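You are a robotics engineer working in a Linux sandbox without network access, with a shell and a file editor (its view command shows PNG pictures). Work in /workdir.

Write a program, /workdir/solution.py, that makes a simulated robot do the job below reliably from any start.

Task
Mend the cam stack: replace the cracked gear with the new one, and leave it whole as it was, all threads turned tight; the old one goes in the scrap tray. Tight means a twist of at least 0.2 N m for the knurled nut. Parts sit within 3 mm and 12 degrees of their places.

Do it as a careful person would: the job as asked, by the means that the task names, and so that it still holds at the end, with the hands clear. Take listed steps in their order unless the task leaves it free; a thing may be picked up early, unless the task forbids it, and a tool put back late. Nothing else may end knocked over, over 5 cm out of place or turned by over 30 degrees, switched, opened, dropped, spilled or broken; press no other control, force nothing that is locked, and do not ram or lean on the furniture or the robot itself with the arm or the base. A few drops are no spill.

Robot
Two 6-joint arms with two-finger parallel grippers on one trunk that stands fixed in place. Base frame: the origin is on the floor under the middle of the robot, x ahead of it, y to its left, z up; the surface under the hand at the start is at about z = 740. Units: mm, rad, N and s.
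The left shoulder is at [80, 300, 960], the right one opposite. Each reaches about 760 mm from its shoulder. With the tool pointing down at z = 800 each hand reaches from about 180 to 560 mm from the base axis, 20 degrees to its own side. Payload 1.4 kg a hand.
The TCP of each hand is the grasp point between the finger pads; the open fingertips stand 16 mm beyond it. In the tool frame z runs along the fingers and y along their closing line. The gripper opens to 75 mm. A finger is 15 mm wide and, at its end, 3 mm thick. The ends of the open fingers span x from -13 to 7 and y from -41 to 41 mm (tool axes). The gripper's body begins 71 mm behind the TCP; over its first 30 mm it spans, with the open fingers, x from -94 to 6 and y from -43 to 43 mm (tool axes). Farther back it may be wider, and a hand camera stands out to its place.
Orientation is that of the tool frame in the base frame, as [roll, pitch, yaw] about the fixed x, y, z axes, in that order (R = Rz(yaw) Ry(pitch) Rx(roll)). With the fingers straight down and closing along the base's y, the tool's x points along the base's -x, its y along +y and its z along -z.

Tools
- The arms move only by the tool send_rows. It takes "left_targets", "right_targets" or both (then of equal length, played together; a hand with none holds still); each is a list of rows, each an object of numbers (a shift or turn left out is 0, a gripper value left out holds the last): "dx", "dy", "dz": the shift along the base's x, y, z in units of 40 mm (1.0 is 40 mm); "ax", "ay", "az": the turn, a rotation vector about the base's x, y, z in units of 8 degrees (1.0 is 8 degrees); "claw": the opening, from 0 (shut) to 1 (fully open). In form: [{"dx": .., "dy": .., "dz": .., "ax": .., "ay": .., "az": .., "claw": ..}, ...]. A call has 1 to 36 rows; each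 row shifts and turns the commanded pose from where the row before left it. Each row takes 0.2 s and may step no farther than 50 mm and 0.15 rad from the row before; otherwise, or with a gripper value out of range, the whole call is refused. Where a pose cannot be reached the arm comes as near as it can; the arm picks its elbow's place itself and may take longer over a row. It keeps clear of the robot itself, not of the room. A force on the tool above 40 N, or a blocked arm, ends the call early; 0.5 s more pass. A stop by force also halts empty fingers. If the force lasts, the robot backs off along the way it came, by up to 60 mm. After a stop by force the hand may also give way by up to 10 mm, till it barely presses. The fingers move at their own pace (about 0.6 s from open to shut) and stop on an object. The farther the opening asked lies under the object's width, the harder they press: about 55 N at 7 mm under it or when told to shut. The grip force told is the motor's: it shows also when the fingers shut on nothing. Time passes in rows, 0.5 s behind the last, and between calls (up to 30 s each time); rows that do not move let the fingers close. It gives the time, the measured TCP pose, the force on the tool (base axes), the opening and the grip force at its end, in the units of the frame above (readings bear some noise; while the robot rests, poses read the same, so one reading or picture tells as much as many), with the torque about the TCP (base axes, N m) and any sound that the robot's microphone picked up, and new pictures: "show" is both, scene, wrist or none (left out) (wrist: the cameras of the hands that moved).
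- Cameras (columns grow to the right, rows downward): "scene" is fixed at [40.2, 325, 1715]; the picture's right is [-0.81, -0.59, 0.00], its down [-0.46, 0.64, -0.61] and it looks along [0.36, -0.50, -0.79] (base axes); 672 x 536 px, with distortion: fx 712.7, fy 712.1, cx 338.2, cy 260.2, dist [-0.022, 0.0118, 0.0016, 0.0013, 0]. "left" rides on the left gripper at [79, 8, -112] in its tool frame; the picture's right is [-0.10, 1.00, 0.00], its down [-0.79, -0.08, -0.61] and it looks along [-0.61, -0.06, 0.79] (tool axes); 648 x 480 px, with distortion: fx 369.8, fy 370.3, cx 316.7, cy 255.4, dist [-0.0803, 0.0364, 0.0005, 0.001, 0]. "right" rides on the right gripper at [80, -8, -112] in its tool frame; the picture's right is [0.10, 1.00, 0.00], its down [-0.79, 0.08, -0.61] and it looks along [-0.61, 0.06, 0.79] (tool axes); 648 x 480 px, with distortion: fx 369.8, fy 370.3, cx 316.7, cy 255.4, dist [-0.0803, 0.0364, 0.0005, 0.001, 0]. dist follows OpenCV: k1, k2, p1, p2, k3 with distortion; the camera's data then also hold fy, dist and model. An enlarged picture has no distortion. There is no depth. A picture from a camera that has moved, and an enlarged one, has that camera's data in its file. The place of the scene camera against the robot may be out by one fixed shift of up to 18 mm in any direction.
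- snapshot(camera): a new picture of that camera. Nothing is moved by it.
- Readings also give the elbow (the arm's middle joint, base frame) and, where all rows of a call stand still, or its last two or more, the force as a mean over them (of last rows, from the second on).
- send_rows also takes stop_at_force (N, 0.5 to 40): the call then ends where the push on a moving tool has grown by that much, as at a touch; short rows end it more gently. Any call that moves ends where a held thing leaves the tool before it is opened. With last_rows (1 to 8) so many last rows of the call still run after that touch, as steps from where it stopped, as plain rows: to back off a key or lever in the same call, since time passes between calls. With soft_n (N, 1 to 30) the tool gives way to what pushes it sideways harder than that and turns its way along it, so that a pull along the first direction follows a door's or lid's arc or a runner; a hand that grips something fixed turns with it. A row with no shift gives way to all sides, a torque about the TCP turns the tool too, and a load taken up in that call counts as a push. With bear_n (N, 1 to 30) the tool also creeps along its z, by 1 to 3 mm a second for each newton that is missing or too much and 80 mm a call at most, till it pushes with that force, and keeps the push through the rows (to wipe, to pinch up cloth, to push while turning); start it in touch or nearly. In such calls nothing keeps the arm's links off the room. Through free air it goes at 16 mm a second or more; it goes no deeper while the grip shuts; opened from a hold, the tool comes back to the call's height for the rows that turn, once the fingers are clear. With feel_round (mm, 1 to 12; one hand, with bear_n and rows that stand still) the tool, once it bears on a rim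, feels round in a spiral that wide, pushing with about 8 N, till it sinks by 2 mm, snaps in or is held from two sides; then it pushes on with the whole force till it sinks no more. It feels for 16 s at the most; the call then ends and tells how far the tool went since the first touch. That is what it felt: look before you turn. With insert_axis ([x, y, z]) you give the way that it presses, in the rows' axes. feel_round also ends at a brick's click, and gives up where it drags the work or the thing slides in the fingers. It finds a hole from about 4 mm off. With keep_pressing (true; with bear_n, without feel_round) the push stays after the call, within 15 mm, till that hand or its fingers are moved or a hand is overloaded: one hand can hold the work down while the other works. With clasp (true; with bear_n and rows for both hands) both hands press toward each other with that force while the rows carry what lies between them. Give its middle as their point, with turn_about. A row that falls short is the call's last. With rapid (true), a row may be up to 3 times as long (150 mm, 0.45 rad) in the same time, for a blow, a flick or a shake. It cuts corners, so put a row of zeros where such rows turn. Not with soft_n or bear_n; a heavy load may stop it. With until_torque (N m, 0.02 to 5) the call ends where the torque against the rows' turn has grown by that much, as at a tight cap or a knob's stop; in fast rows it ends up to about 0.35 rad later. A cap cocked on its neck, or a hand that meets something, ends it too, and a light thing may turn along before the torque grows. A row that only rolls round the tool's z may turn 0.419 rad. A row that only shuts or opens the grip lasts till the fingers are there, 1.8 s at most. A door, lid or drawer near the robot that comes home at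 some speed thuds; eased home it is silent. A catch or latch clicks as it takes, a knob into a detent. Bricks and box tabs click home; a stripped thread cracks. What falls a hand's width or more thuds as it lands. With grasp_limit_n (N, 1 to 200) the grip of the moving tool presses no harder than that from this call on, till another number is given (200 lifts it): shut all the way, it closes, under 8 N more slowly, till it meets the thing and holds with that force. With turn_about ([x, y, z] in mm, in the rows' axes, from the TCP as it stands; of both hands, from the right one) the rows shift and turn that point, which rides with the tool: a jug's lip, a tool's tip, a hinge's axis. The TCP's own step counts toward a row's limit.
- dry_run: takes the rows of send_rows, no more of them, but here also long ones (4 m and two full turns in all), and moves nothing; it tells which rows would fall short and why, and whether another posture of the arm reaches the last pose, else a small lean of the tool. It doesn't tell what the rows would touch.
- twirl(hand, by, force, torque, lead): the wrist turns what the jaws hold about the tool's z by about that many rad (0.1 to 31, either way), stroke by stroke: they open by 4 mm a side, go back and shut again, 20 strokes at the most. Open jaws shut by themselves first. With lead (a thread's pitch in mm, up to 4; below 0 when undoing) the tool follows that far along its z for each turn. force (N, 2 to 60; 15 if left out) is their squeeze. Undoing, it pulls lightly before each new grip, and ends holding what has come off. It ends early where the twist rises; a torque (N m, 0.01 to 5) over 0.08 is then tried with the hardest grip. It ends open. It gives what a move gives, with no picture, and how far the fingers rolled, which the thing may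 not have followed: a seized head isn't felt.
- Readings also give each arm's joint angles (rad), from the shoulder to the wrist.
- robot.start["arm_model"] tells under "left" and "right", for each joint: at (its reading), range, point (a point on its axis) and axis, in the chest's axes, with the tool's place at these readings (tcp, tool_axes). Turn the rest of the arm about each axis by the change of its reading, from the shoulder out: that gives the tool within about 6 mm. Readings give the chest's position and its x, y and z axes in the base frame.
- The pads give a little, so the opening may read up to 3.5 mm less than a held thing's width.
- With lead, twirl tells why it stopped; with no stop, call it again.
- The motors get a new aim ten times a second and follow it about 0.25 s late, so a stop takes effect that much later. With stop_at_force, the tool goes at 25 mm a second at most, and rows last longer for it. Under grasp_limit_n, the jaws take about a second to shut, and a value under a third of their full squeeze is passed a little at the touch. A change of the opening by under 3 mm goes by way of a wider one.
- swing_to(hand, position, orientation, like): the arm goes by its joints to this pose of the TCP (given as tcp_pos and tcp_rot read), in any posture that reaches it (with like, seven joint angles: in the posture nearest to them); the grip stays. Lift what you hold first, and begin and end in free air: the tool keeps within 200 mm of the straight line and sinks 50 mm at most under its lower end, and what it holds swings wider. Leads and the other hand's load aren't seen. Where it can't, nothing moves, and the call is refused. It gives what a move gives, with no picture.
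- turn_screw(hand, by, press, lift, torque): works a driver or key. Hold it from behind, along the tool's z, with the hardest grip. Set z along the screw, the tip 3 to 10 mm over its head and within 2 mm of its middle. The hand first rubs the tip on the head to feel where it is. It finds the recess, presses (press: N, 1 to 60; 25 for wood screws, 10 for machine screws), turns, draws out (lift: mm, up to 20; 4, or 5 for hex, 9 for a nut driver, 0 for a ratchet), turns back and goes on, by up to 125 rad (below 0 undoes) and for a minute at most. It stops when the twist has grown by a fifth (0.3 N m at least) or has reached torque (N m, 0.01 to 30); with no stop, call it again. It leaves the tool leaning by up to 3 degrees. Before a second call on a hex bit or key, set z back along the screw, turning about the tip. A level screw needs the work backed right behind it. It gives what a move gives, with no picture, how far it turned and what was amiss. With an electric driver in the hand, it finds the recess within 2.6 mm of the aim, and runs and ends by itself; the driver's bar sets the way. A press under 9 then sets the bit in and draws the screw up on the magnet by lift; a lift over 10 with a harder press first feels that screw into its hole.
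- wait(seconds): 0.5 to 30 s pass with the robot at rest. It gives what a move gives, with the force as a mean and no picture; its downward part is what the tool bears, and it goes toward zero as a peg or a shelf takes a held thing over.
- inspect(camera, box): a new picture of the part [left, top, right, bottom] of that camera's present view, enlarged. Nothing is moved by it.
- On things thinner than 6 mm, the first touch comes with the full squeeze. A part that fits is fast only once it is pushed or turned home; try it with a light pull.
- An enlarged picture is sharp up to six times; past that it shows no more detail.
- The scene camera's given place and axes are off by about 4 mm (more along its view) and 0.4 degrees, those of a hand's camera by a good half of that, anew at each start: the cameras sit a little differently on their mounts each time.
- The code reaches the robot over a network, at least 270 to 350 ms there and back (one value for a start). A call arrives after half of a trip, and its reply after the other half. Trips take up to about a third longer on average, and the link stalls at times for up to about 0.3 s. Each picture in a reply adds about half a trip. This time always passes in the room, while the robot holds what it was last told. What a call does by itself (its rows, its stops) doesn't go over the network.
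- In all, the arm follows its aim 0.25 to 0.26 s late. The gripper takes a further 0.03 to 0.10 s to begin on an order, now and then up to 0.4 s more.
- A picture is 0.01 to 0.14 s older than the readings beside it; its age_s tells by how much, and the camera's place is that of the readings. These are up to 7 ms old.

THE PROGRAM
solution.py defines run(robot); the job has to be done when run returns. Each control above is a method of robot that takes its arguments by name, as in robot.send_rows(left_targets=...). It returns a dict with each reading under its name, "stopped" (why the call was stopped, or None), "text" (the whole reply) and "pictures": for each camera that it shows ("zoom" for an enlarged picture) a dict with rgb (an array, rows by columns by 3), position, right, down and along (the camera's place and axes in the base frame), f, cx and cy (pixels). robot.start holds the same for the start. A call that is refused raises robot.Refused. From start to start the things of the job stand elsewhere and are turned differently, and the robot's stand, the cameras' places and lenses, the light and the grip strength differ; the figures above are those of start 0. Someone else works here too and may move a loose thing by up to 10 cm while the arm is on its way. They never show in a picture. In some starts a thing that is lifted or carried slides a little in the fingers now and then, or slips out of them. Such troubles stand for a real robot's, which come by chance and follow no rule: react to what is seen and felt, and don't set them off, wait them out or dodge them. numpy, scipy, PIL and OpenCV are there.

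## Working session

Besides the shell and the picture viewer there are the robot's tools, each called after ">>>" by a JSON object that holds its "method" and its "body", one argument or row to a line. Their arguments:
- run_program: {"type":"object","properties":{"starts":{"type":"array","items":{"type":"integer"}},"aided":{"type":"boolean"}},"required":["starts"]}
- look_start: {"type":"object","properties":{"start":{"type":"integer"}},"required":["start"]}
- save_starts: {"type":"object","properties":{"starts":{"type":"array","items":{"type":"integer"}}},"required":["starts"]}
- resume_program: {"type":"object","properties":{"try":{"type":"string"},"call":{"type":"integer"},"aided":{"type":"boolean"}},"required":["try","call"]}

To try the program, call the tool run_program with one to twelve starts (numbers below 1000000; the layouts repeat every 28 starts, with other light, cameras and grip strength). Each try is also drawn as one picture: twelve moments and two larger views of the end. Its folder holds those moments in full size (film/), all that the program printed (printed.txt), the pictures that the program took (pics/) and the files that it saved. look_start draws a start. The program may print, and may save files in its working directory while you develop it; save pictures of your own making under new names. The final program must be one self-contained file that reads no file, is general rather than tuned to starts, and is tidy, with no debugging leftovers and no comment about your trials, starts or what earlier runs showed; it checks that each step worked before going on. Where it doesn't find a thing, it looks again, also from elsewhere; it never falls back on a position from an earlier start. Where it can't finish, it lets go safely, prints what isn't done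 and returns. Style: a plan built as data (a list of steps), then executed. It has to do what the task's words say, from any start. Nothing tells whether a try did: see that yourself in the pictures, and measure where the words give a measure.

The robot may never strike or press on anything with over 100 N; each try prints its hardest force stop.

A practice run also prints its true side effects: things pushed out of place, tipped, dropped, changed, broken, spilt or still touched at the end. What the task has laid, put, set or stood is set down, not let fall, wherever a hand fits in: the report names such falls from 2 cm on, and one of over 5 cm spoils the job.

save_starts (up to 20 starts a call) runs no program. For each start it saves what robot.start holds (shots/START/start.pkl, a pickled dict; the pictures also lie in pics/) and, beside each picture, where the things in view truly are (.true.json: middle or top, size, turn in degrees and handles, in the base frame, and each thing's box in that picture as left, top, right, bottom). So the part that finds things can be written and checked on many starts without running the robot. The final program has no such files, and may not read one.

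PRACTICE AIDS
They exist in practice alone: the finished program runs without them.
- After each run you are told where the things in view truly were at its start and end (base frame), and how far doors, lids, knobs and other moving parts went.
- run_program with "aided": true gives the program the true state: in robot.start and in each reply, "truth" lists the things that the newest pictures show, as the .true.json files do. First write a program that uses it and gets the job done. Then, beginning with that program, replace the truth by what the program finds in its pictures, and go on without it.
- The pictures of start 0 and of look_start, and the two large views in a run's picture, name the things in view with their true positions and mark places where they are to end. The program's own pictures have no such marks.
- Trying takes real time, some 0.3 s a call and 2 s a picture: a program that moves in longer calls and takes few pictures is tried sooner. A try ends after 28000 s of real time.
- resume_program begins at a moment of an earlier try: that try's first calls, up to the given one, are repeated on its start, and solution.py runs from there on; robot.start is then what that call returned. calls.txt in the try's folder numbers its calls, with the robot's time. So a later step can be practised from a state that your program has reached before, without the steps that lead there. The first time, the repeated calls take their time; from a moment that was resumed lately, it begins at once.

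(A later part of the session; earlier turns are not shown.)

View /workdir/tmp/m.png

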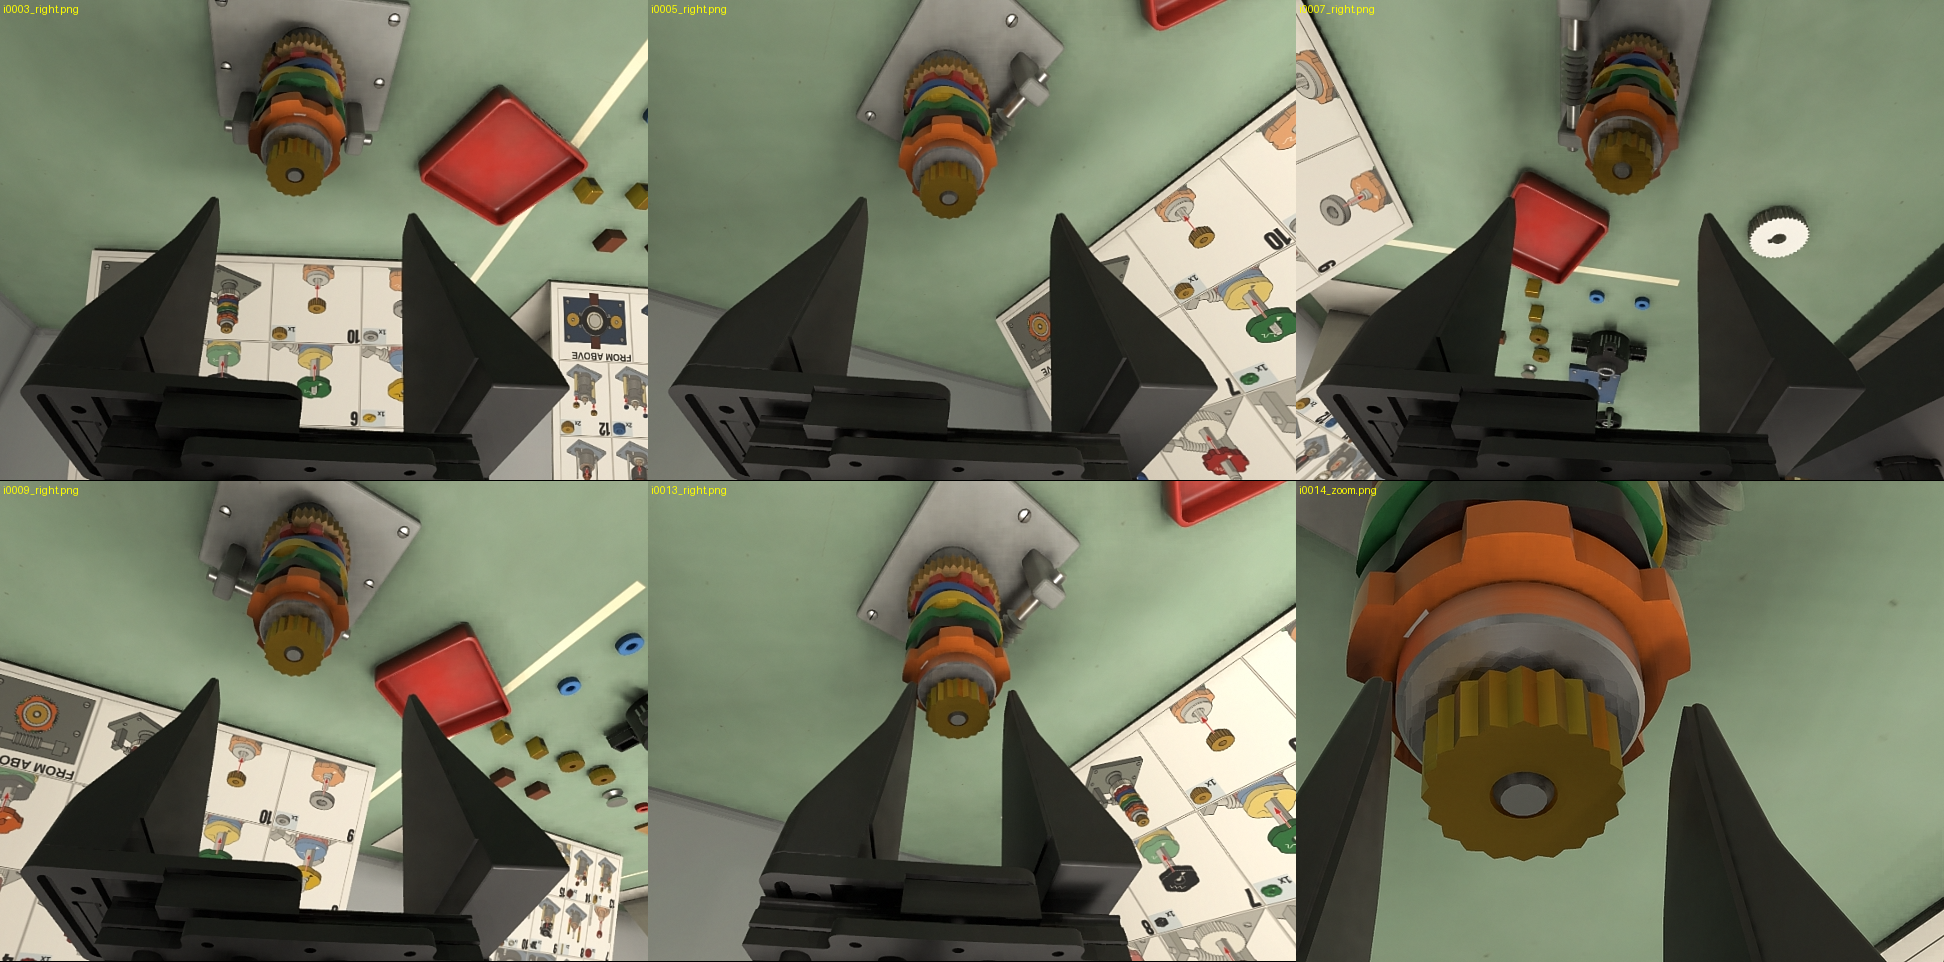

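```bash
cd /workdir && ls -la . dev runs && cat mk.sh && cat dev/kin.py && cat dev/vis.py
```

```text
.:
total 68
drwxr-xr-x  8 agent agent  4096 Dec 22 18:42 .
drwxr-xr-x 22 root  root   4096 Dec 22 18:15 ..
drwxr-xr-x  2 agent agent  4096 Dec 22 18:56 dev
-rwxr-xr-x  1 agent agent   425 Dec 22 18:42 mk.sh
-rw-r--r--  1 agent agent   400 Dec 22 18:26 mont.py
drwxr-xr-x  2 agent agent  4096 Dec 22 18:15 pics
drwxr-xr-x  9 agent agent  4096 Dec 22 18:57 runs
drwxr-xr-x 30 agent agent  4096 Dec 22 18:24 shots
-rw-r--r--  1 agent agent 15765 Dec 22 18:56 solution.py
drwxr-xr-x  3 agent agent  4096 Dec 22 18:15 start0
-rw-r--r--  1 agent agent  1026 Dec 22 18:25 summ.py
-rw-r--r--  1 agent agent  3412 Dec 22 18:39 t.py
-rw-r--r--  1 agent agent  1725 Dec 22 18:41 t2.py
drwxr-xr-x  2 agent agent  4096 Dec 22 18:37 tmp

dev:
total 40
drwxr-xr-x 2 agent agent 4096 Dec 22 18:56 .
drwxr-xr-x 8 agent agent 4096 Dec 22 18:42 ..
-rw-r--r-- 1 agent agent 3500 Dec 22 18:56 cal.py
-rw-r--r-- 1 agent agent 1660 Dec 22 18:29 kin.py
-rw-r--r-- 1 agent agent  928 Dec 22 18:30 p1.py
-rw-r--r-- 1 agent agent 1538 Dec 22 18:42 p2.py
-rw-r--r-- 1 agent agent 1002 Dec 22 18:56 p3.py
-rw-r--r-- 1 agent agent 2403 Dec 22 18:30 probe_base.py
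-rw-r--r-- 1 agent agent 6954 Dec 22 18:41 vis.py

runs:
total 36
drwxr-xr-x 9 agent agent 4096 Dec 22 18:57 .
drwxr-xr-x 8 agent agent 4096 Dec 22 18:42 ..
drwxr-xr-x 4 agent agent 4096 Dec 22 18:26 003_start2
drwxr-xr-x 4 agent agent 4096 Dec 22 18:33 004_start10
drwxr-xr-x 4 agent agent 4096 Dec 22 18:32 004_start2
drwxr-xr-x 4 agent agent 4096 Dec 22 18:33 004_start5
drwxr-xr-x 4 agent agent 4096 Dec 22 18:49 005_start10
drwxr-xr-x 4 agent agent 4096 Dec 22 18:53 005_start5
drwxr-xr-x 4 agent agent 4096 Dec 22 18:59 006_start5
#!/bin/bash
cd /workdir; (cat dev/kin.py; grep -v '^from kin' dev/vis.py; cat dev/probe_base.py; for f in "$@"; do cat dev/$f; done; cat <<'F'
_run=run
def run(robot):
    import contextlib, traceback
    with open('out.txt','w',buffering=1) as fh, contextlib.redirect_stdout(fh):
        try: _run(robot)
        except Exception: traceback.print_exc(file=fh)
        pickle.dump(LOG,open('log.pkl','wb'))
F
) > solution.py
import numpy as np, math
from scipy.spatial.transform import Rotation as Rot
JI=[0,1,3,4,5,6]
def pose(p,R):
    T=np.eye(4); T[:3,:3]=R; T[:3,3]=p; return T
def rotv(v): return Rot.from_rotvec(v).as_matrix()
def vec(R): return Rot.from_matrix(R).as_rotvec()
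def down(psi,tilt=0.0):
    """fingers down, camera looking along heading psi; tilt>0 leans the fingertips along the heading"""
    return rotv([0,0,psi])@rotv([0,-tilt,0])@np.diag([-1.,1,-1])
class Kin:
    def __init__(s,start,hand):
        m=start['arm_model'][hand]
        s.at=np.array(m['at'])[JI]; s.rng=np.array(m['range'])[JI]
        s.pt=np.array(m['point'])[JI]+[0,0,960.]; s.ax=np.array(m['axis'])[JI]
        s.ax/=np.linalg.norm(s.ax,axis=1)[:,None]
        s.T0=pose(np.array(m['tcp'])+[0,0,960.],Rot.from_matrix(np.array(m['tool_axes']).T).as_matrix())
    def fk(s,q,jac=False):
        T=np.eye(4); A=[];P=[]
        for i in range(6):
            A.append(T[:3,:3]@s.ax[i]); P.append(T[:3,:3]@s.pt[i]+T[:3,3])
            R=rotv(s.ax[i]*(q[i]-s.at[i])); T=T@pose(s.pt[i]-R@s.pt[i],R)
        T=T@s.T0
        if not jac: return T
        A=np.array(A);P=np.array(P)
        return T,np.vstack([np.cross(A,T[:3,3]-P).T,A.T])
    def ik(s,T,q=None):
        q=np.array(s.at if q is None else q,float)
        for it in range(80):
            F,J=s.fk(q,True)
            e=np.r_[T[:3,3]-F[:3,3],200*vec(T[:3,:3]@F[:3,:3].T)]; J=J*np.array([1,1,1,200,200,200])[:,None]
            if np.linalg.norm(e)<0.02: break
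            d=np.linalg.solve(J.T@J+25*np.eye(6),J.T@e); d*=min(1,0.3/abs(d).max())
            q=np.clip(q+d,s.rng[:,0],s.rng[:,1])
        return q,np.linalg.norm(e)
import cv2, pickle
from kin import *
from scipy.ndimage import map_coordinates
np.set_printoptions(precision=2,suppress=True,linewidth=200)
inv=np.linalg.inv
class Pic:
    def __init__(s,p):
        s.rgb=p['rgb']; s.h,s.w=s.rgb.shape[:2]
        s.K=np.array([[p['f'],0,p['cx']],[0,p.get('fy',p['f']),p['cy']],[0,0,1.]]); s.f=p['f']
        s.d=np.array(p.get('dist',[0]*5),float)
        s.T=pose(p['position'],Rot.from_matrix(np.array([p['right'],p['down'],p['along']]).T).as_matrix())
    def px(s,P):
        x=P[...,0]/P[...,2]; y=P[...,1]/P[...,2]; r=x*x+y*y; k1,k2,p1,p2,k3=s.d
        g=1+r*(k1+r*(k2+r*k3))
        return np.stack([s.K[0,0]*(x*g+2*p1*x*y+p2*(r+2*x*x))+s.K[0,2], s.K[1,1]*(y*g+p1*(r+2*y*y)+2*p2*x*y)+s.K[1,2]],-1)
    def ray(s,uv):
        n=cv2.undistortPoints(np.array(uv,float).reshape(-1,1,2),s.K,s.d).reshape(-1,2)
        return np.c_[n,np.ones(len(n))]
def ap(T,P): return np.asarray(P,float)@T[:3,:3].T+T[:3,3]
def load(run):
    L=pickle.load(open(f'runs/{run}/log.pkl','rb'))
    last={}
    for i,e in enumerate(L):
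        last={**last,**{k:v for k,v in e['r'].items() if k.startswith(('left_','right_'))}}; e['st']=last; e['i']=i; e['run']=run
    return L
def pic(e,cam=None):
    cam=cam or list(e['r']['pictures'])[0]
    p=dict(e['r']['pictures'][cam]); p['rgb']=cv2.imread(f"runs/{e['run']}/i{e['i']:04d}_{cam}.png")[:,:,::-1].copy()
    return Pic(p)
def toolT(r,h='right'): return pose(r[h+'_tcp_pos'],Rot.from_euler('xyz',r[h+'_tcp_rot']).as_matrix())
from scipy.optimize import least_squares
def chroma(rgb):
    lg=np.log(cv2.GaussianBlur(rgb.astype(np.float32),(0,0),0.7)+4)
    return lg[...,1]-(lg[...,0]+lg[...,2])/2, lg[...,0]-lg[...,2], lg.mean(2)
def samp(img,uv):
    return cv2.remap(img,uv[...,0].astype(np.float32),uv[...,1].astype(np.float32),cv2.INTER_LINEAR,borderMode=cv2.BORDER_CONSTANT,borderValue=np.nan)
def plate_model(cam,x0=-36,x1=52,w=62,top=748,rho=2.0):
    P=[];Tn=[];N=[];ID=[]
    for k,(a,b,n) in enumerate([((x0,-w),(x0,w),(-1,0)),((x1,-w),(x1,w),(1,0)),((x0,w),(x1,w),(0,1)),((x0,-w),(x1,-w),(0,-1))]):
        a=np.array([*a,top]);b=np.array([*b,top]);n=np.array([*n,0.]);L=np.linalg.norm(b-a);t=(b-a)/L
        for s in np.arange(5,L-4,2.):
            c=a+t*s-rho*n-[0,0,rho]; v=cam-c; m=np.cross(v,t); m/=np.linalg.norm(m); m*=np.sign(m@n)
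            facing=(v@n)/v[2]
            P.append(c+rho*(m if m[2]>0 else n));Tn.append(t);N.append(n);ID.append((k,facing))
    return np.array(P),np.array(Tn),np.array(N),np.array(ID)
def find_plate(p,T,R,G,**kw):
    """T: camera in stack frame"""
    P,Tn,N,ID=plate_model(T[:3,3],**kw); Ti=inv(T)
    uv=p.px(ap(Ti,P)); t=p.px(ap(Ti,P+Tn*.1))-uv; n=np.c_[t[:,1],-t[:,0]]; n/=np.linalg.norm(n,axis=1)[:,None]
    n*=np.sign(((p.px(ap(Ti,P+N*.1))-uv)*n).sum(1))[:,None]
    s=np.arange(-R-5,R+5.1,.5); pr=samp(G[0],uv[:,None]+n[:,None]*s[None,:,None]); br=samp(G[2],uv[:,None]+n[:,None]*s[None,:,None])
    out=[]
    for i in range(len(P)):
        g=pr[i]; d=g[4:]-g[:-4]; d=np.nan_to_num(d[8:-8]); j=int(np.argmax(d))+10
        gi,go=g[j-10:j-5].mean(),g[j+6:j+11].mean()
        if not(go-gi>0.1 and abs(gi)<0.07 and go<0.3 and br[i,j-10:j-5].mean()>4.1): continue
        h=(gi+go)/2; seg=np.clip((g[j-6:j+7]-gi)/(go-gi),-.2,1.2); e=s[j+6]+.25-seg.sum()*.5
        out.append((i,*(uv[i]+n[i]*e),*n[i]))
    o=np.array(out).reshape(-1,5); i=o[:,0].astype(int)
    return i,o[:,1:3],o[:,3:5],P,ID
def bump(T,x,c=(0,0,800.)):
    R=rotv(x[3:6]); c=np.array(c); return pose(c-R@c+x[:3],R)@T
eul=lambda a: Rot.from_euler('xyz',a,degrees=True).as_matrix()
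MO={'right':pose([79.56,-7.77,-111.8],eul([-37.72,0,84.4])),'left':pose([79.7,7.77,-111.35],eul([-37.72,0,95.6]))}
def finger_model():
    g=np.array([2.58,5.35,6.82,13.44,20.07,-6.94,-16.21,-24.08,-38.25,7.49]);ZO=np.array([12,-4,-12,-28,-44.]); ZF=np.array([14,4,-8,-30.])
    P=[];Tn=[];N=[]
    for sg in(-1,1):
        for K,n in((np.c_[np.full(5,g[9]),sg*(37.5+g[:5]),ZO],sg),(np.c_[g[5:9],np.full(4,sg*37.5),ZF],-sg)):
            for a,b in zip(K,K[1:]):
                for t in np.arange(.0625,1,.125): P.append(a+(b-a)*t);Tn.append((b-a)/np.linalg.norm(b-a));N.append([0,n,0])
    return np.array(P),np.array(Tn),np.array(N,float)
def fit_mount(p,h):
    P,Tn,N=finger_model(); x=np.zeros(6); lum=cv2.GaussianBlur(p.rgb.astype(np.float32).mean(2),(0,0),.6); mount=lambda x:MO[h]@pose(x[:3],rotv(x[3:]))
    for R in [16,10,5,3,3]:
        Ti=inv(mount(x))
        uv=p.px(ap(Ti,P)); t=p.px(ap(Ti,P+Tn*.1))-uv; n=np.c_[t[:,1],-t[:,0]]; n/=np.linalg.norm(n,axis=1)[:,None]
        n*=np.sign(((p.px(ap(Ti,P+N*.1))-uv)*n).sum(1))[:,None]
        s=np.arange(-R-3,R+3.1,.5); pr=samp(lum,uv[:,None]+n[:,None]*s[None,:,None]); out=[]
        for i,b in enumerate(pr):
            lb=np.log(b+20); d=(lb[4:]-lb[:-4])[4:-4]; j=int(np.argmax(d))+6
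            gi,go=b[j-6:j-3].mean(),b[j+4:j+7].mean()
            if not(go>1.4*gi and gi<100): continue
            e=s[j+4]+.25-np.clip((b[j-4:j+5]-gi)/(go-gi),-.2,1.2).sum()*.5
            out.append((i,*(uv[i]+n[i]*e),*n[i]))
        o=np.array(out); i,q,n=o[:,0].astype(int),o[:,1:3],o[:,3:5]
        x=least_squares(lambda x:np.r_[((p.px(ap(inv(mount(x)),P[i]))-q)*n).sum(1),x[:3]/2.5*.3,x[3:]/.004*.3],x,loss='soft_l1',f_scale=.3,x_scale=[1,1,1,.004,.004,.004]).x
    return mount(x)
def gn(f,n,steps,nrob,scale,iters=4,x=None):
    """IRLS; the first nrob residuals are robust"""
    x=np.zeros(n) if x is None else x.copy()
    for it in range(iters):
        r=f(x); J=np.array([(f(x+np.eye(n)[k]*steps[k])-r)/steps[k] for k in range(n)]).T
        w=np.ones(len(r)); w[:nrob]=1/(1+(r[:nrob]/scale)**2)
        H=J.T@(J*w[:,None]); x=x-np.linalg.solve(H,J.T@(w*r))
    return x,H,r
def nut_tip(p,G,uv0,dist,tol=4):
    g,rb,br=G; s=p.f/dist
    n,lab,st,cen=cv2.connectedComponentsWithStats((rb<0.75).astype(np.uint8))
    for k in range(1,n):
        if not 12*s*s<st[k,4]<70*s*s: continue
        ring=cen[k]+7*s*np.c_[np.cos(np.arange(20)*.314),np.sin(np.arange(20)*.314)]
        if np.nan_to_num(samp((rb>1.0).astype(np.float32),ring[None])).mean()>0.9 and np.linalg.norm(cen[k]-uv0)<tol*s: return cen[k]
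def fit_stack(p,T0,Rs=(8,5,3,3),tipz=872.5,kw=dict(x0=-37,x1=53,w=62,top=748,rho=2),tol=8,sd=(5,.03)):
    G=chroma(p.rgb); sc=p.f/370; x=np.zeros(6); c=(0,0,872)
    t=ap(inv(T0),[0,0,tipz]); tip=nut_tip(p,G,p.px(t),t[2],tol) if tipz else None
    if tip is not None and tol>10:
        T0=T0@pose([0,0,0],Rot.align_vectors([t],[p.ray(tip)[0]])[0].as_matrix())
    for R in Rs:
        i,q,n,P,ID=find_plate(p,bump(T0,x,c),R*sc,G,**kw); w=np.where(ID[i,1]>.05,.3,1)/(.5*sc)
        def f(x):
            Ti=inv(bump(T0,x,c))
            return np.r_[((p.px(ap(Ti,P[i]))-q)*n).sum(1)*w, [] if tip is None else (p.px(ap(Ti,[0,0,tipz]))-tip)/(.25*sc), x/np.repeat(sd,3)]
        x,H,r=gn(f,6,[.01]*3+[1e-4]*3,len(i),R/3,x=x)
    return bump(T0,x,c),H,int((abs(r[:len(i)])<1.5).sum()),tip is not None
```

```bash
cd /workdir && cat dev/probe_base.py && cat dev/cal.py && cat dev/p3.py && cat mont.py
```

```text
import pickle, time
LOG=[]
class Rec:
    """records every call (without pixels)"""
    def __init__(s,robot): s.r=robot; s.start=robot.start; s.Refused=robot.Refused; s.note=None; s._log('start',{},robot.start)
    def _log(s,name,kw,r):
        d={k:v for k,v in r.items() if k!='pictures'}
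        d['pictures']={c:{k:v for k,v in p.items() if k!='rgb'} for c,p in r.get('pictures',{}).items()}
        for c,p in r.get('pictures',{}).items():
            cv2.imwrite('i%04d_%s.png'%(len(LOG),c),p['rgb'][:,:,::-1])
        LOG.append(dict(name=name,kw=kw,r=d,note=s.note,wall=time.time()))
        if r.get('pictures') or len(LOG)%5==0: s.dump()
    def dump(s): pickle.dump(LOG,open('log.pkl','wb'))
    def __getattr__(s,name):
        def f(**kw):
            r=getattr(s.r,name)(**kw); s._log(name,kw,r); return r
        return f
import cv2
np.set_printoptions(precision=2,suppress=True,linewidth=200)
class H:
    def __init__(s,robot,hand):
        s.rb=robot; s.h=hand; s.K=Kin(robot.start,hand) if 'arm_model' in robot.start else None; s.upd(robot.start); s.cmd=s.T.copy()
    def upd(s,r):
        h=s.h
        if h+'_tcp_pos' in r:
            s.T=pose(r[h+'_tcp_pos'],Rot.from_euler('xyz',r[h+'_tcp_rot']).as_matrix())
            s.q=np.array(r[h+'_joint angles'])[JI]; s.f=np.array(r[h+'_ft_force']); s.tq=np.array(r[h+'_torque']); s.gap=r[h+'_finger_gap']
        s.last=r; return r
    def go(s,T,step=25,rstep=0.12,hold=2,claw=None,**kw):
        dp=T[:3,3]-s.cmd[:3,3]; dr=vec(T[:3,:3]@s.cmd[:3,:3].T)
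        n=int(max(1,np.ceil(np.linalg.norm(dp)/step),np.ceil(np.linalg.norm(dr)/rstep)))
        row=dict(zip(('dx','dy','dz','ax','ay','az'),[float(x) for x in np.r_[dp/n/40,np.degrees(dr)/n/8]]))
        if claw is not None: row['claw']=claw
        rows=[row]*n+[{}]*hold
        for i in range(0,len(rows),36):
            r=s.upd(s.rb.send_rows(**{s.h+'_targets':rows[i:i+36]},**kw))
        s.cmd=T.copy()
        s.show()
        return r
    def show(s,tag=''):
        r=s.last
        extra=[l for l in r['text'].split('\n') if not l.startswith(('left_','right_','chest','time','left joints','right joints'))]
        print(len(LOG)-1,tag,'t',r.get('time'),'cmd',s.cmd[:3,3],'err',s.T[:3,3]-s.cmd[:3,3],np.degrees(vec(s.T[:3,:3]@s.cmd[:3,:3].T)),'F',s.f,'M',s.tq,'gap',s.gap,r.get('stopped'),extra)
def truth(r,name): return [t for t in r['truth'] if t['name']==name]
rad=np.radians
class C:
    """calibrated right arm for probing"""
    def __init__(s,robot,state=None):
        s.rb=Rec(robot); s.R=H(s.rb,'right'); s.obs=[]; s.dq=np.zeros(6); s.off=np.zeros(3)
        if state is None:
            s.c=np.array(truth(robot.start,'cracked gear')[0]['centre'])*[1,1,0]
            s.M=fit_mount(Pic(robot.start['pictures']['right']),'right'); s.am={'arm_model':robot.start['arm_model']}
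        else:
            s.c,s.M,s.dq,s.off=[np.array(state[k]) for k in('c','M','dq','off')]; s.am=state['am']; s.R.cmd=np.array(state['cmd'])
        s.K=Kin(s.am,'right'); s.q=s.R.q
    def state(s): print('STATE',len(LOG)-1,dict(c=s.c.tolist(),M=s.M.tolist(),dq=s.dq.tolist(),off=s.off.tolist(),am=s.am,cmd=s.R.cmd.tolist()),file=open('state.txt','a'))
    def true(s,Tr=None):
        q,_=s.K.ik(s.R.T if Tr is None else Tr,s.R.q); T=s.K.fk(q+s.dq); T[:3,3]+=s.off-s.c; return T
    def read(s,T):
        T=T.copy(); T[:3,3]+=s.c-s.off; q,e=s.K.ik(T,s.q)
        if e>.5: print('UNREACHABLE',T[:3,3],e)
        s.q=q; return s.K.fk(q-s.dq)
    def look(s,first=False,keep=True,**kw):
        p=Pic(s.rb.snapshot(camera='right')['pictures']['right']); Tr=p.T@inv(MO['right'])
        if first: kw=dict(Rs=(22,12,8,5,3,3),tol=25)
        T,Hm,n,tip=fit_stack(p,s.true(Tr)@s.M,**kw); Tt=T@inv(s.M)
        print('   true',Tt[:3,3],np.degrees(Rot.from_matrix(Tt[:3,:3]@np.diag([-1.,1,-1])).as_euler('xyz')),n,tip,'model',s.true(Tr)[:3,3])
        if keep and n>70:
            s.obs.append((s.K.ik(Tr,s.R.q)[0],Tt))
            def f(x):
                r=[]
                for q,T in s.obs:
                    F=s.K.fk(q+x); r+=[(F[:3,3]-s.c-T[:3,3])/1.5,vec(F[:3,:3]@T[:3,:3].T)/.005]
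                return np.concatenate(r+[x/.03])
            s.dq,_,r=gn(f,6,[1e-4]*6,0,1,x=s.dq); s.off[:]=0; print('   dq',np.degrees(s.dq),abs(r).max())
        return Tt,Tr
    def rows(s,way):
        """way: list of (true pose or None, claw or None)"""
        out=[]; cur=s.R.cmd
        for T,claw in way:
            if T is None: out.append({} if claw is None else dict(claw=claw)); continue
            T=s.read(T); dp=T[:3,3]-cur[:3,3]; dr=vec(T[:3,:3]@cur[:3,:3].T); cur=T
            row=dict(zip(('dx','dy','dz','ax','ay','az'),[float(x) for x in np.r_[dp/40,np.degrees(dr)/8]]))
            if claw is not None: row['claw']=claw
            out.append(row)
        return out,cur
    def send(s,way,tag='',**kw):
        rows,cur=s.rows(way)
        for i in range(0,len(rows),36):
            r=s.R.upd(s.rb.send_rows(right_targets=rows[i:i+36],**kw))
        s.R.cmd=cur
        s.R.show(tag+' true %s'%s.true()[:3,3])
        if r['stopped'] or 'out of reach' in r['text']: s.R.cmd=s.R.T.copy()
        return r
    def go(s,p,psi,tilt=10,step=25,rstep=7,claw=None,hold=2,**kw):
        a=s.at if hasattr(s,'at') else None
        if a is None:
            T=s.true(s.R.cmd); e=Rot.from_matrix(T[:3,:3]@np.diag([-1.,1,-1])).as_euler('xyz',degrees=True); a=np.r_[T[:3,3],e[2],-e[1]]
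            b=np.r_[p,psi,tilt]; n=int(max(1,np.ceil(np.linalg.norm((b-a)[:3])/step),np.ceil(np.linalg.norm((b-a)[3:])/rstep)))
        b=np.r_[p,psi,tilt]; n=int(max(1,np.ceil(np.linalg.norm((b-a)[:3])/step),np.ceil(np.linalg.norm((b-a)[3:])/rstep)))
        way=[(s.P(a+(b-a)*k/n),claw) for k in range(1,n+1)]+[(None,None)]*hold; s.at=b
        # spread a change of the model over the rows
        return s.send(way,**kw)
    def P(s,a): return pose(a[:3],down(rad(a[3]),rad(a[4])))
def run(robot):
    A=C(robot); rb=A.rb
    A.go([-80,0,930],0,0); A.go([0,0,910],0,10,rstep=4); A.look(first=True)
    for psi in (-60,90,20):
        A.go([0,0,905],psi,10,rstep=3 if psi==-60 else 7); A.look()
    A.go([0,0,900],-60,10); A.look()
    z=877.5; A.go([-2,0,z],-60,10,claw=.48,step=8); A.look(keep=False); A.state()
    for k in range(14):
        def arc(a,b,z0,z1,n): return [(A.P([-2*np.cos(rad(ps)),-2*np.sin(rad(ps)),zz,ps,10]),None) for ps,zz in zip(np.linspace(a,b,n+1)[1:],np.linspace(z0,z1,n+1)[1:])]
        nut=truth(rb.inspect(camera='right',box=[240,140,440,290]),'knurled nut'); print(nut)
        z=877.5+nut[0]['centre'][2]-865
        t0=time.time()
        A.send([(None,0)]+arc(-60,120,z,z+.6,23)+[(None,None)],'turn',grasp_limit_n=25); print('grip',A.R.last['right_grip_force'],time.time()-t0)
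        if z>884 or k==13: break
        t0=time.time()
        A.send([(None,.48)]+arc(120,-60,z,z,9)+[(None,None)],'back',rapid=True); print(time.time()-t0)
    A.state()
import sys
from PIL import Image, ImageDraw
out=sys.argv[1]; nc=int(sys.argv[2]); fs=sys.argv[3:]
ims=[Image.open(f).convert('RGB') for f in fs]
w=max(i.width for i in ims); h=max(i.height for i in ims)
M=Image.new('RGB',(w*nc,h*((len(ims)+nc-1)//nc)))
for k,i in enumerate(ims):
    ImageDraw.Draw(i).text((3,3),fs[k].split('/')[-1],fill=(255,255,0))
    M.paste(i,(w*(k%nc),h*(k//nc)))
M.save(out)
```

View /workdir/start0/pics/000_scene.png

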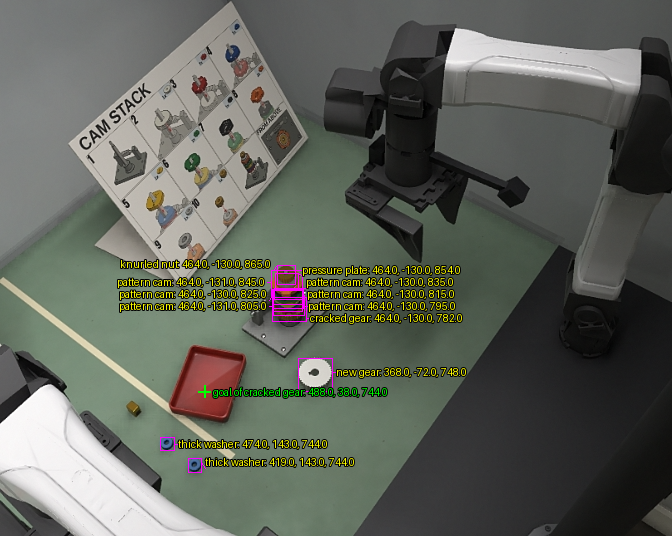

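View /workdir/start0/pics/000_right.png

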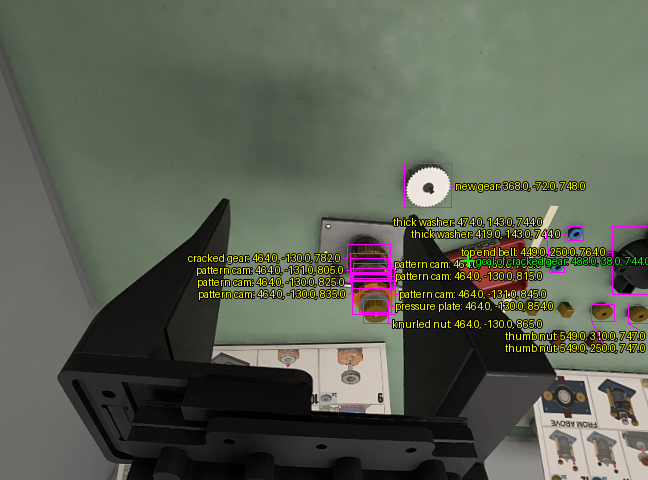

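```bash
cd /workdir && cat shots/0/pics/*scene*.true.json | head -c 6000; ls shots/0 shots/0/pics runs/006_start5 runs/005_start10 runs/004_start10; cat summ.py
```

```text
{"time_s": 0.0, "things": [{"name": "new gear", "centre": [368.0, -72.0, 748.0], "size": [52.0, 52.0, 16.0], "yaw": 138.0, "tilt": 0, "foot_top_z": [740.0, 756.0], "box": [298, 358, 332, 391]}, {"name": "pattern cam", "centre": [464.0, -130.0, 795.0], "size": [47.0, 48.0, 10.0], "yaw": -90.0, "tilt": 0, "foot_top_z": [790.0, 800.0], "box": [273, 297, 304, 315]}, {"name": "pattern cam", "centre": [464.0, -131.0, 805.0], "size": [45.0, 46.0, 10.0], "yaw": -90.0, "tilt": 0, "foot_top_z": [800.0, 810.0], "box": [273, 299, 302, 311]}, {"name": "pattern cam", "centre": [464.0, -130.0, 815.0], "size": [43.0, 43.0, 10.0], "yaw": -90.0, "tilt": 0, "foot_top_z": [810.0, 820.0], "box": [272, 289, 303, 308]}, {"name": "pattern cam", "centre": [464.0, -130.0, 825.0], "size": [48.0, 48.0, 10.0], "yaw": -90.0, "tilt": 0, "foot_top_z": [820.0, 830.0], "box": [273, 290, 303, 304]}, {"name": "pattern cam", "centre": [464.0, -130.0, 835.0], "size": [48.0, 43.0, 10.0], "yaw": -90.0, "tilt": 0, "foot_top_z": [830.0, 840.0], "box": [274, 288, 302, 299]}, {"name": "pattern cam", "centre": [464.0, -131.0, 845.0], "size": [46.0, 48.0, 10.0], "yaw": -90.0, "tilt": 0, "foot_top_z": [840.0, 850.0], "box": [271, 270, 302, 297]}, {"name": "pressure plate", "centre": [464.0, -130.0, 854.0], "size": [34.0, 34.0, 8.0], "yaw": -90.0, "tilt": 0, "foot_top_z": [850.0, 858.0], "box": [275, 273, 298, 290]}, {"name": "knurled nut", "centre": [464.0, -130.0, 865.0], "size": [26.0, 26.0, 15.0], "yaw": -90.0, "tilt": 0, "foot_top_z": [857.0, 872.0], "box": [277, 265, 295, 284]}, {"name": "cracked gear", "centre": [464.0, -130.0, 782.0], "size":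 [52.0, 52.0, 16.0], "yaw": -90.0, "tilt": 0, "foot_top_z": [774.0, 790.0], "box": [272, 297, 306, 321]}, {"name": "scrap", "top": [488.0, 38.0, 744.0], "size": [104.0, 84.0], "yaw": -65.0}, {"name": "top end bell", "centre": [449.0, 250.0, 764.0], "size": [108.0, 105.0, 49.0], "yaw": -90.0, "tilt": 0, "foot_top_z": [740.0, 789.0]}, {"name": "thick washer", "centre": [419.0, 143.0, 744.0], "size": [18.0, 18.0, 8.0], "yaw": -90.0, "tilt": 0, "foot_top_z": [740.0, 748.0], "box": [188, 458, 201, 472]}, {"name": "thick washer", "centre": [474.0, 143.0, 744.0], "size": [18.0, 18.0, 8.0], "yaw": -90.0, "tilt": 0, "foot_top_z": [740.0, 748.0], "box": [160, 437, 174, 450]}, {"name": "thumb nut", "centre": [549.0, 310.0, 747.0], "size": [26.0, 26.0, 15.0], "yaw": -90.0, "tilt": 0, "foot_top_z": [740.0, 755.0]}, {"name": "thumb nut", "centre": [549.0, 250.0, 747.0], "size": [26.0, 26.0, 15.0], "yaw": -90.0, "tilt": 0, "foot_top_z": [740.0, 755.0]}]}runs/004_start10:
calls.txt
film
film.png
i0000_left.png
i0000_right.png
i0000_scene.png
i0001_right.png
i0002_zoom.png
i0003_right.png
i0004_zoom.png
i0005_right.png
i0006_zoom.png
i0007_right.png
i0008_zoom.png
i0009_right.png
i0010_zoom.png
i0011_right.png
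i0012_zoom.png
i0013_right.png
i0014_zoom.png
i0015_right.png
i0016_zoom.png
i0017_right.png
i0018_zoom.png
i0019_right.png
i0020_zoom.png
i0021_right.png
i0022_zoom.png
i0023_right.png
i0024_zoom.png
i0025_right.png
i0026_zoom.png
i0027_right.png
i0028_zoom.png
i0029_right.png
i0030_zoom.png
i0031_right.png
i0032_zoom.png
i0033_zoom.png
log.pkl
pics
printed.txt
solution.py

runs/005_start10:
calls.txt
film
film.png
i0000_left.png
i0000_right.png
i0000_scene.png
i0003_right.png
i0004_right.png
i0006_right.png
i0008_right.png
i0010_right.png
i0012_right.png
i0013_zoom.png
i0015_zoom.png
i0017_zoom.png
i0019_zoom.png
i0021_zoom.png
i0022_right.png
i0022_scene.png
i0023_zoom.png
log.pkl
out.txt
pics
printed.txt
solution.py

runs/006_start5:
calls.txt
film
film.png
i0000_left.png
i0000_right.png
i0000_scene.png
i0003_right.png
i0005_right.png
i0007_right.png
i0009_right.png
i0011_right.png
i0013_right.png
i0014_zoom.png
log.pkl
out.txt
pics
printed.txt
solution.py
state.txt

shots/0:
pics
start.pkl

shots/0/pics:
000_left.json
000_left.png
000_left.true.json
000_right.json
000_right.png
000_right.true.json
000_scene.json
000_scene.png
000_scene.true.json
import json,pickle,numpy as np
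from PIL import Image
for s in range(28):
    T={}
    for c in ['scene','left','right']:
        for t in json.load(open(f'shots/{s}/pics/000_{c}.true.json'))['things']:
            T[(t['name'],tuple(t.get('centre',t.get('top'))))]=t
    d=pickle.load(open(f'shots/{s}/start.pkl','rb'))
    print('---',s,d['left_tcp_pos'],d['right_tcp_pos'],d['chest position'],d['pictures']['scene']['position'])
    for k,t in T.items():
        if k[0] in('new gear','cracked gear','scrap','knurled nut'):
            print('   ',k,t['size'],t['yaw'])
    print('    cams',[(t['size'][:2],t['yaw'],t['centre'][2]) for k,t in T.items() if k[0]=='pattern cam'])
    print('    other',sorted(set(k[0] for k in T)-{'new gear','cracked gear','scrap','knurled nut','pattern cam','pressure plate'}))
for j in range(0,28,6):
    im=Image.new('RGB',(672*3,536*2))
    for i in range(6):
        if j+i<28: im.paste(Image.open(f'shots/{j+i}/pics/000_scene.png'),(672*(i%3),536*(i//3)))
    im.save(f'tmp/sc{j}.png')
```

```bash
cd /workdir && python3 mont.py tmp/m.png 3 runs/004_start10/i0003_right.png runs/004_start10/i0004_zoom.png runs/004_start10/i0010_zoom.png runs/005_start10/i0012_right.png runs/005_start10/i0013_zoom.png runs/005_start10/i0023_zoom.png runs/006_start5/i0011_right.png runs/006_start5/i0013_right.png runs/004_start10/i0033_zoom.png; cat runs/006_start5/out.txt | cut -c1-300; cat dev/p1.py
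```

```text
1  true [-81.3  -1.6 931.4] t 2.6 cmd [384. -80. 930.] err [-1.3 -1.6  1.4] [-0.02  0.    0.21] F [-2.5 -1.5 -0.7] M [-0.03  0.03  0.01] gap 74.9 None []
2  true [ -2.8   0.7 911.4] t 4.7 cmd [464. -80. 910.] err [-2.8  0.7  1.4] [0.09 0.2  0.05] F [ 0.2  0.  -0.5] M [ 0.02  0.04 -0.01] gap 74.9 None []
   true [  1.16   8.88 916.02] [ 0.52 -5.74  0.43] 44 True model [ -3.39   0.71 911.16]
4  true [  0.1   1.6 904. ] t 10.7 cmd [464. -80. 905.] err [ 0.1  1.6 -1. ] [0.22 0.02 0.62] F [ 0.3  1.6 -0.4] M [ 0.06 -0.02  0.01] gap 74.9 None []
   true [  2.64   6.99 905.32] [ -0.59  -7.83 -58.9 ] 37 True model [ -0.48   1.63 903.92]
6  true [  1.7  -1.  904.2] t 17.0 cmd [464. -80. 905.] err [ 1.7 -1.  -0.8] [-0.09 -0.37 -0.31] F [ 1.6 -0.6  0.2] M [-0.01 -0.05 -0.02] gap 74.9 None []
   true [  7.67  -0.6  904.07] [ -2.59 -10.47  90.43] 53 False model [  1.31  -0.72 904.25]
8  true [ -1.5   0.8 906. ] t 20.9 cmd [464. -80. 905.] err [-1.5  0.8  1. ] [0.07 0.06 0.62] F [ 0.1 -0.6 -0.6] M [-0.01  0.    0.03] gap 74.9 None []
   true [ -0.4    1.24 907.  ] [  0.02 -10.52  20.68] 8 False model [ -1.86   0.83 906.06]
10  true [ -1.1   0.7 899.9] t 25.2 cmd [464. -80. 900.] err [-1.1  0.7 -0.1] [-0.08  0.32  0.72] F [-0.3 -1.2  0.3] M [0.02 0.   0.02] gap 74.9 None []
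   true [ -1.36   9.64 905.44] [  0.57  -9.61 -61.64] 35 True model [ -1.61   0.93 899.68]
12  true [ -2.9   0.3 879.8] t 27.8 cmd [462.  -80.  877.5] err [-0.9  0.3  2.3] [-0.05  0.27  0.56] F [1.1 1.1 0.4] M [ 0.01 -0.01  0.01] gap 35.9 None []
   true [  4.94  -5.7  867.45] [  0.3   -8.28 -62.61] 25 True model [ -3.48   0.36 879.89]
[{'name': 'knurled nut', 'centre': [464.0, -80.0, 865.0], 'size': [26.0, 26.0, 15.0], 'yaw': -90.0, 'tilt': 0, 'foot_top_z': [857.0, 872.0]}]
15 turn true [-17.1 -20.9 881.1] t 33.6 cmd [465.   -81.73 878.1 ] err [-18.1  -19.17   3.  ] [ -5.6    0.3  -75.62] F [3.5 1.9 2.7] M [0.01 0.   0.03] gap 0.0 stopped in row 17 (right hand): the held thing left the tool; the commanded pose is now the measured one ['stopped in row 17 (right hand): t
grip 0.0 18.57181429862976
Traceback (most recent call last):
  File "solution.py", line 275, in run
    try: _run(robot)
         ~~~~^^^^^^^
  File "solution.py", line 269, in run
    A.send([(None,.48)]+arc(120,-60,z,z,9)+[(None,None)],'back',rapid=True); print(time.time()-t0)
    ~~~~~~^^^^^^^^^^^^^^^^^^^^^^^^^^^^^^^^^^^^^^^^^^^^^^^^^^^^^^^^^^^^^^^^^
  File "solution.py", line 239, in send
    r=s.R.upd(s.rb.send_rows(right_targets=rows[i:i+36],**kw))
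              ~~~~~~~~~~~~~~^^^^^^^^^^^^^^^^^^^^^^^^^^^^^^^^^
  File "solution.py", line 165, in f
    r=getattr(s.r,name)(**kw); s._log(name,kw,r); return r
Refused: row 2 steps farther than a row can; nothing moved
def run(robot):
    rb=Rec(robot); R=H(rb,'right')
    c=np.array(truth(robot.start,'cracked gear')[0]['centre'])
    rad=np.radians
    P=[(-100,0,930,0,0),(-70,0,900,0,0),(-40,0,900,0,0),(-40,0,900,-30,0),(0,0,905,-45,0),(0,0,905,-80,0),(0,0,915,100,0),(-50,-50,900,60,0),
       (-80,-60,860,20,0),(-90,0,830,0,0),(-90,0,830,0,15),(-90,0,850,0,-15),(-60,80,860,-50,0),(-60,80,920,-50,10),(-40,0,910,-30,0),(0,0,905,-45,0)]
    for dx,dy,z,psi,t in P:
        T=pose([c[0]+dx,c[1]+dy,z],down(rad(psi),rad(t)))
        print('pose',dx,dy,z,psi,t,'ik',R.K.ik(T)[1])
        R.go(T,show='wrist')
        rb.inspect(camera='right',box=[190,60,450,255])
    rb.inspect(camera='scene',box=[250,150,500,420])
    # small steps
    for ax in range(3):
        for d in [1,1,1,1,-1,-1,-1,-1,-1,-1,1,1]:
            T=R.cmd.copy(); T[ax,3]+=d; R.go(T)
    rb.dump()
    print([round(b['wall']-a['wall'],1) for a,b in zip(LOG,LOG[1:])])
```

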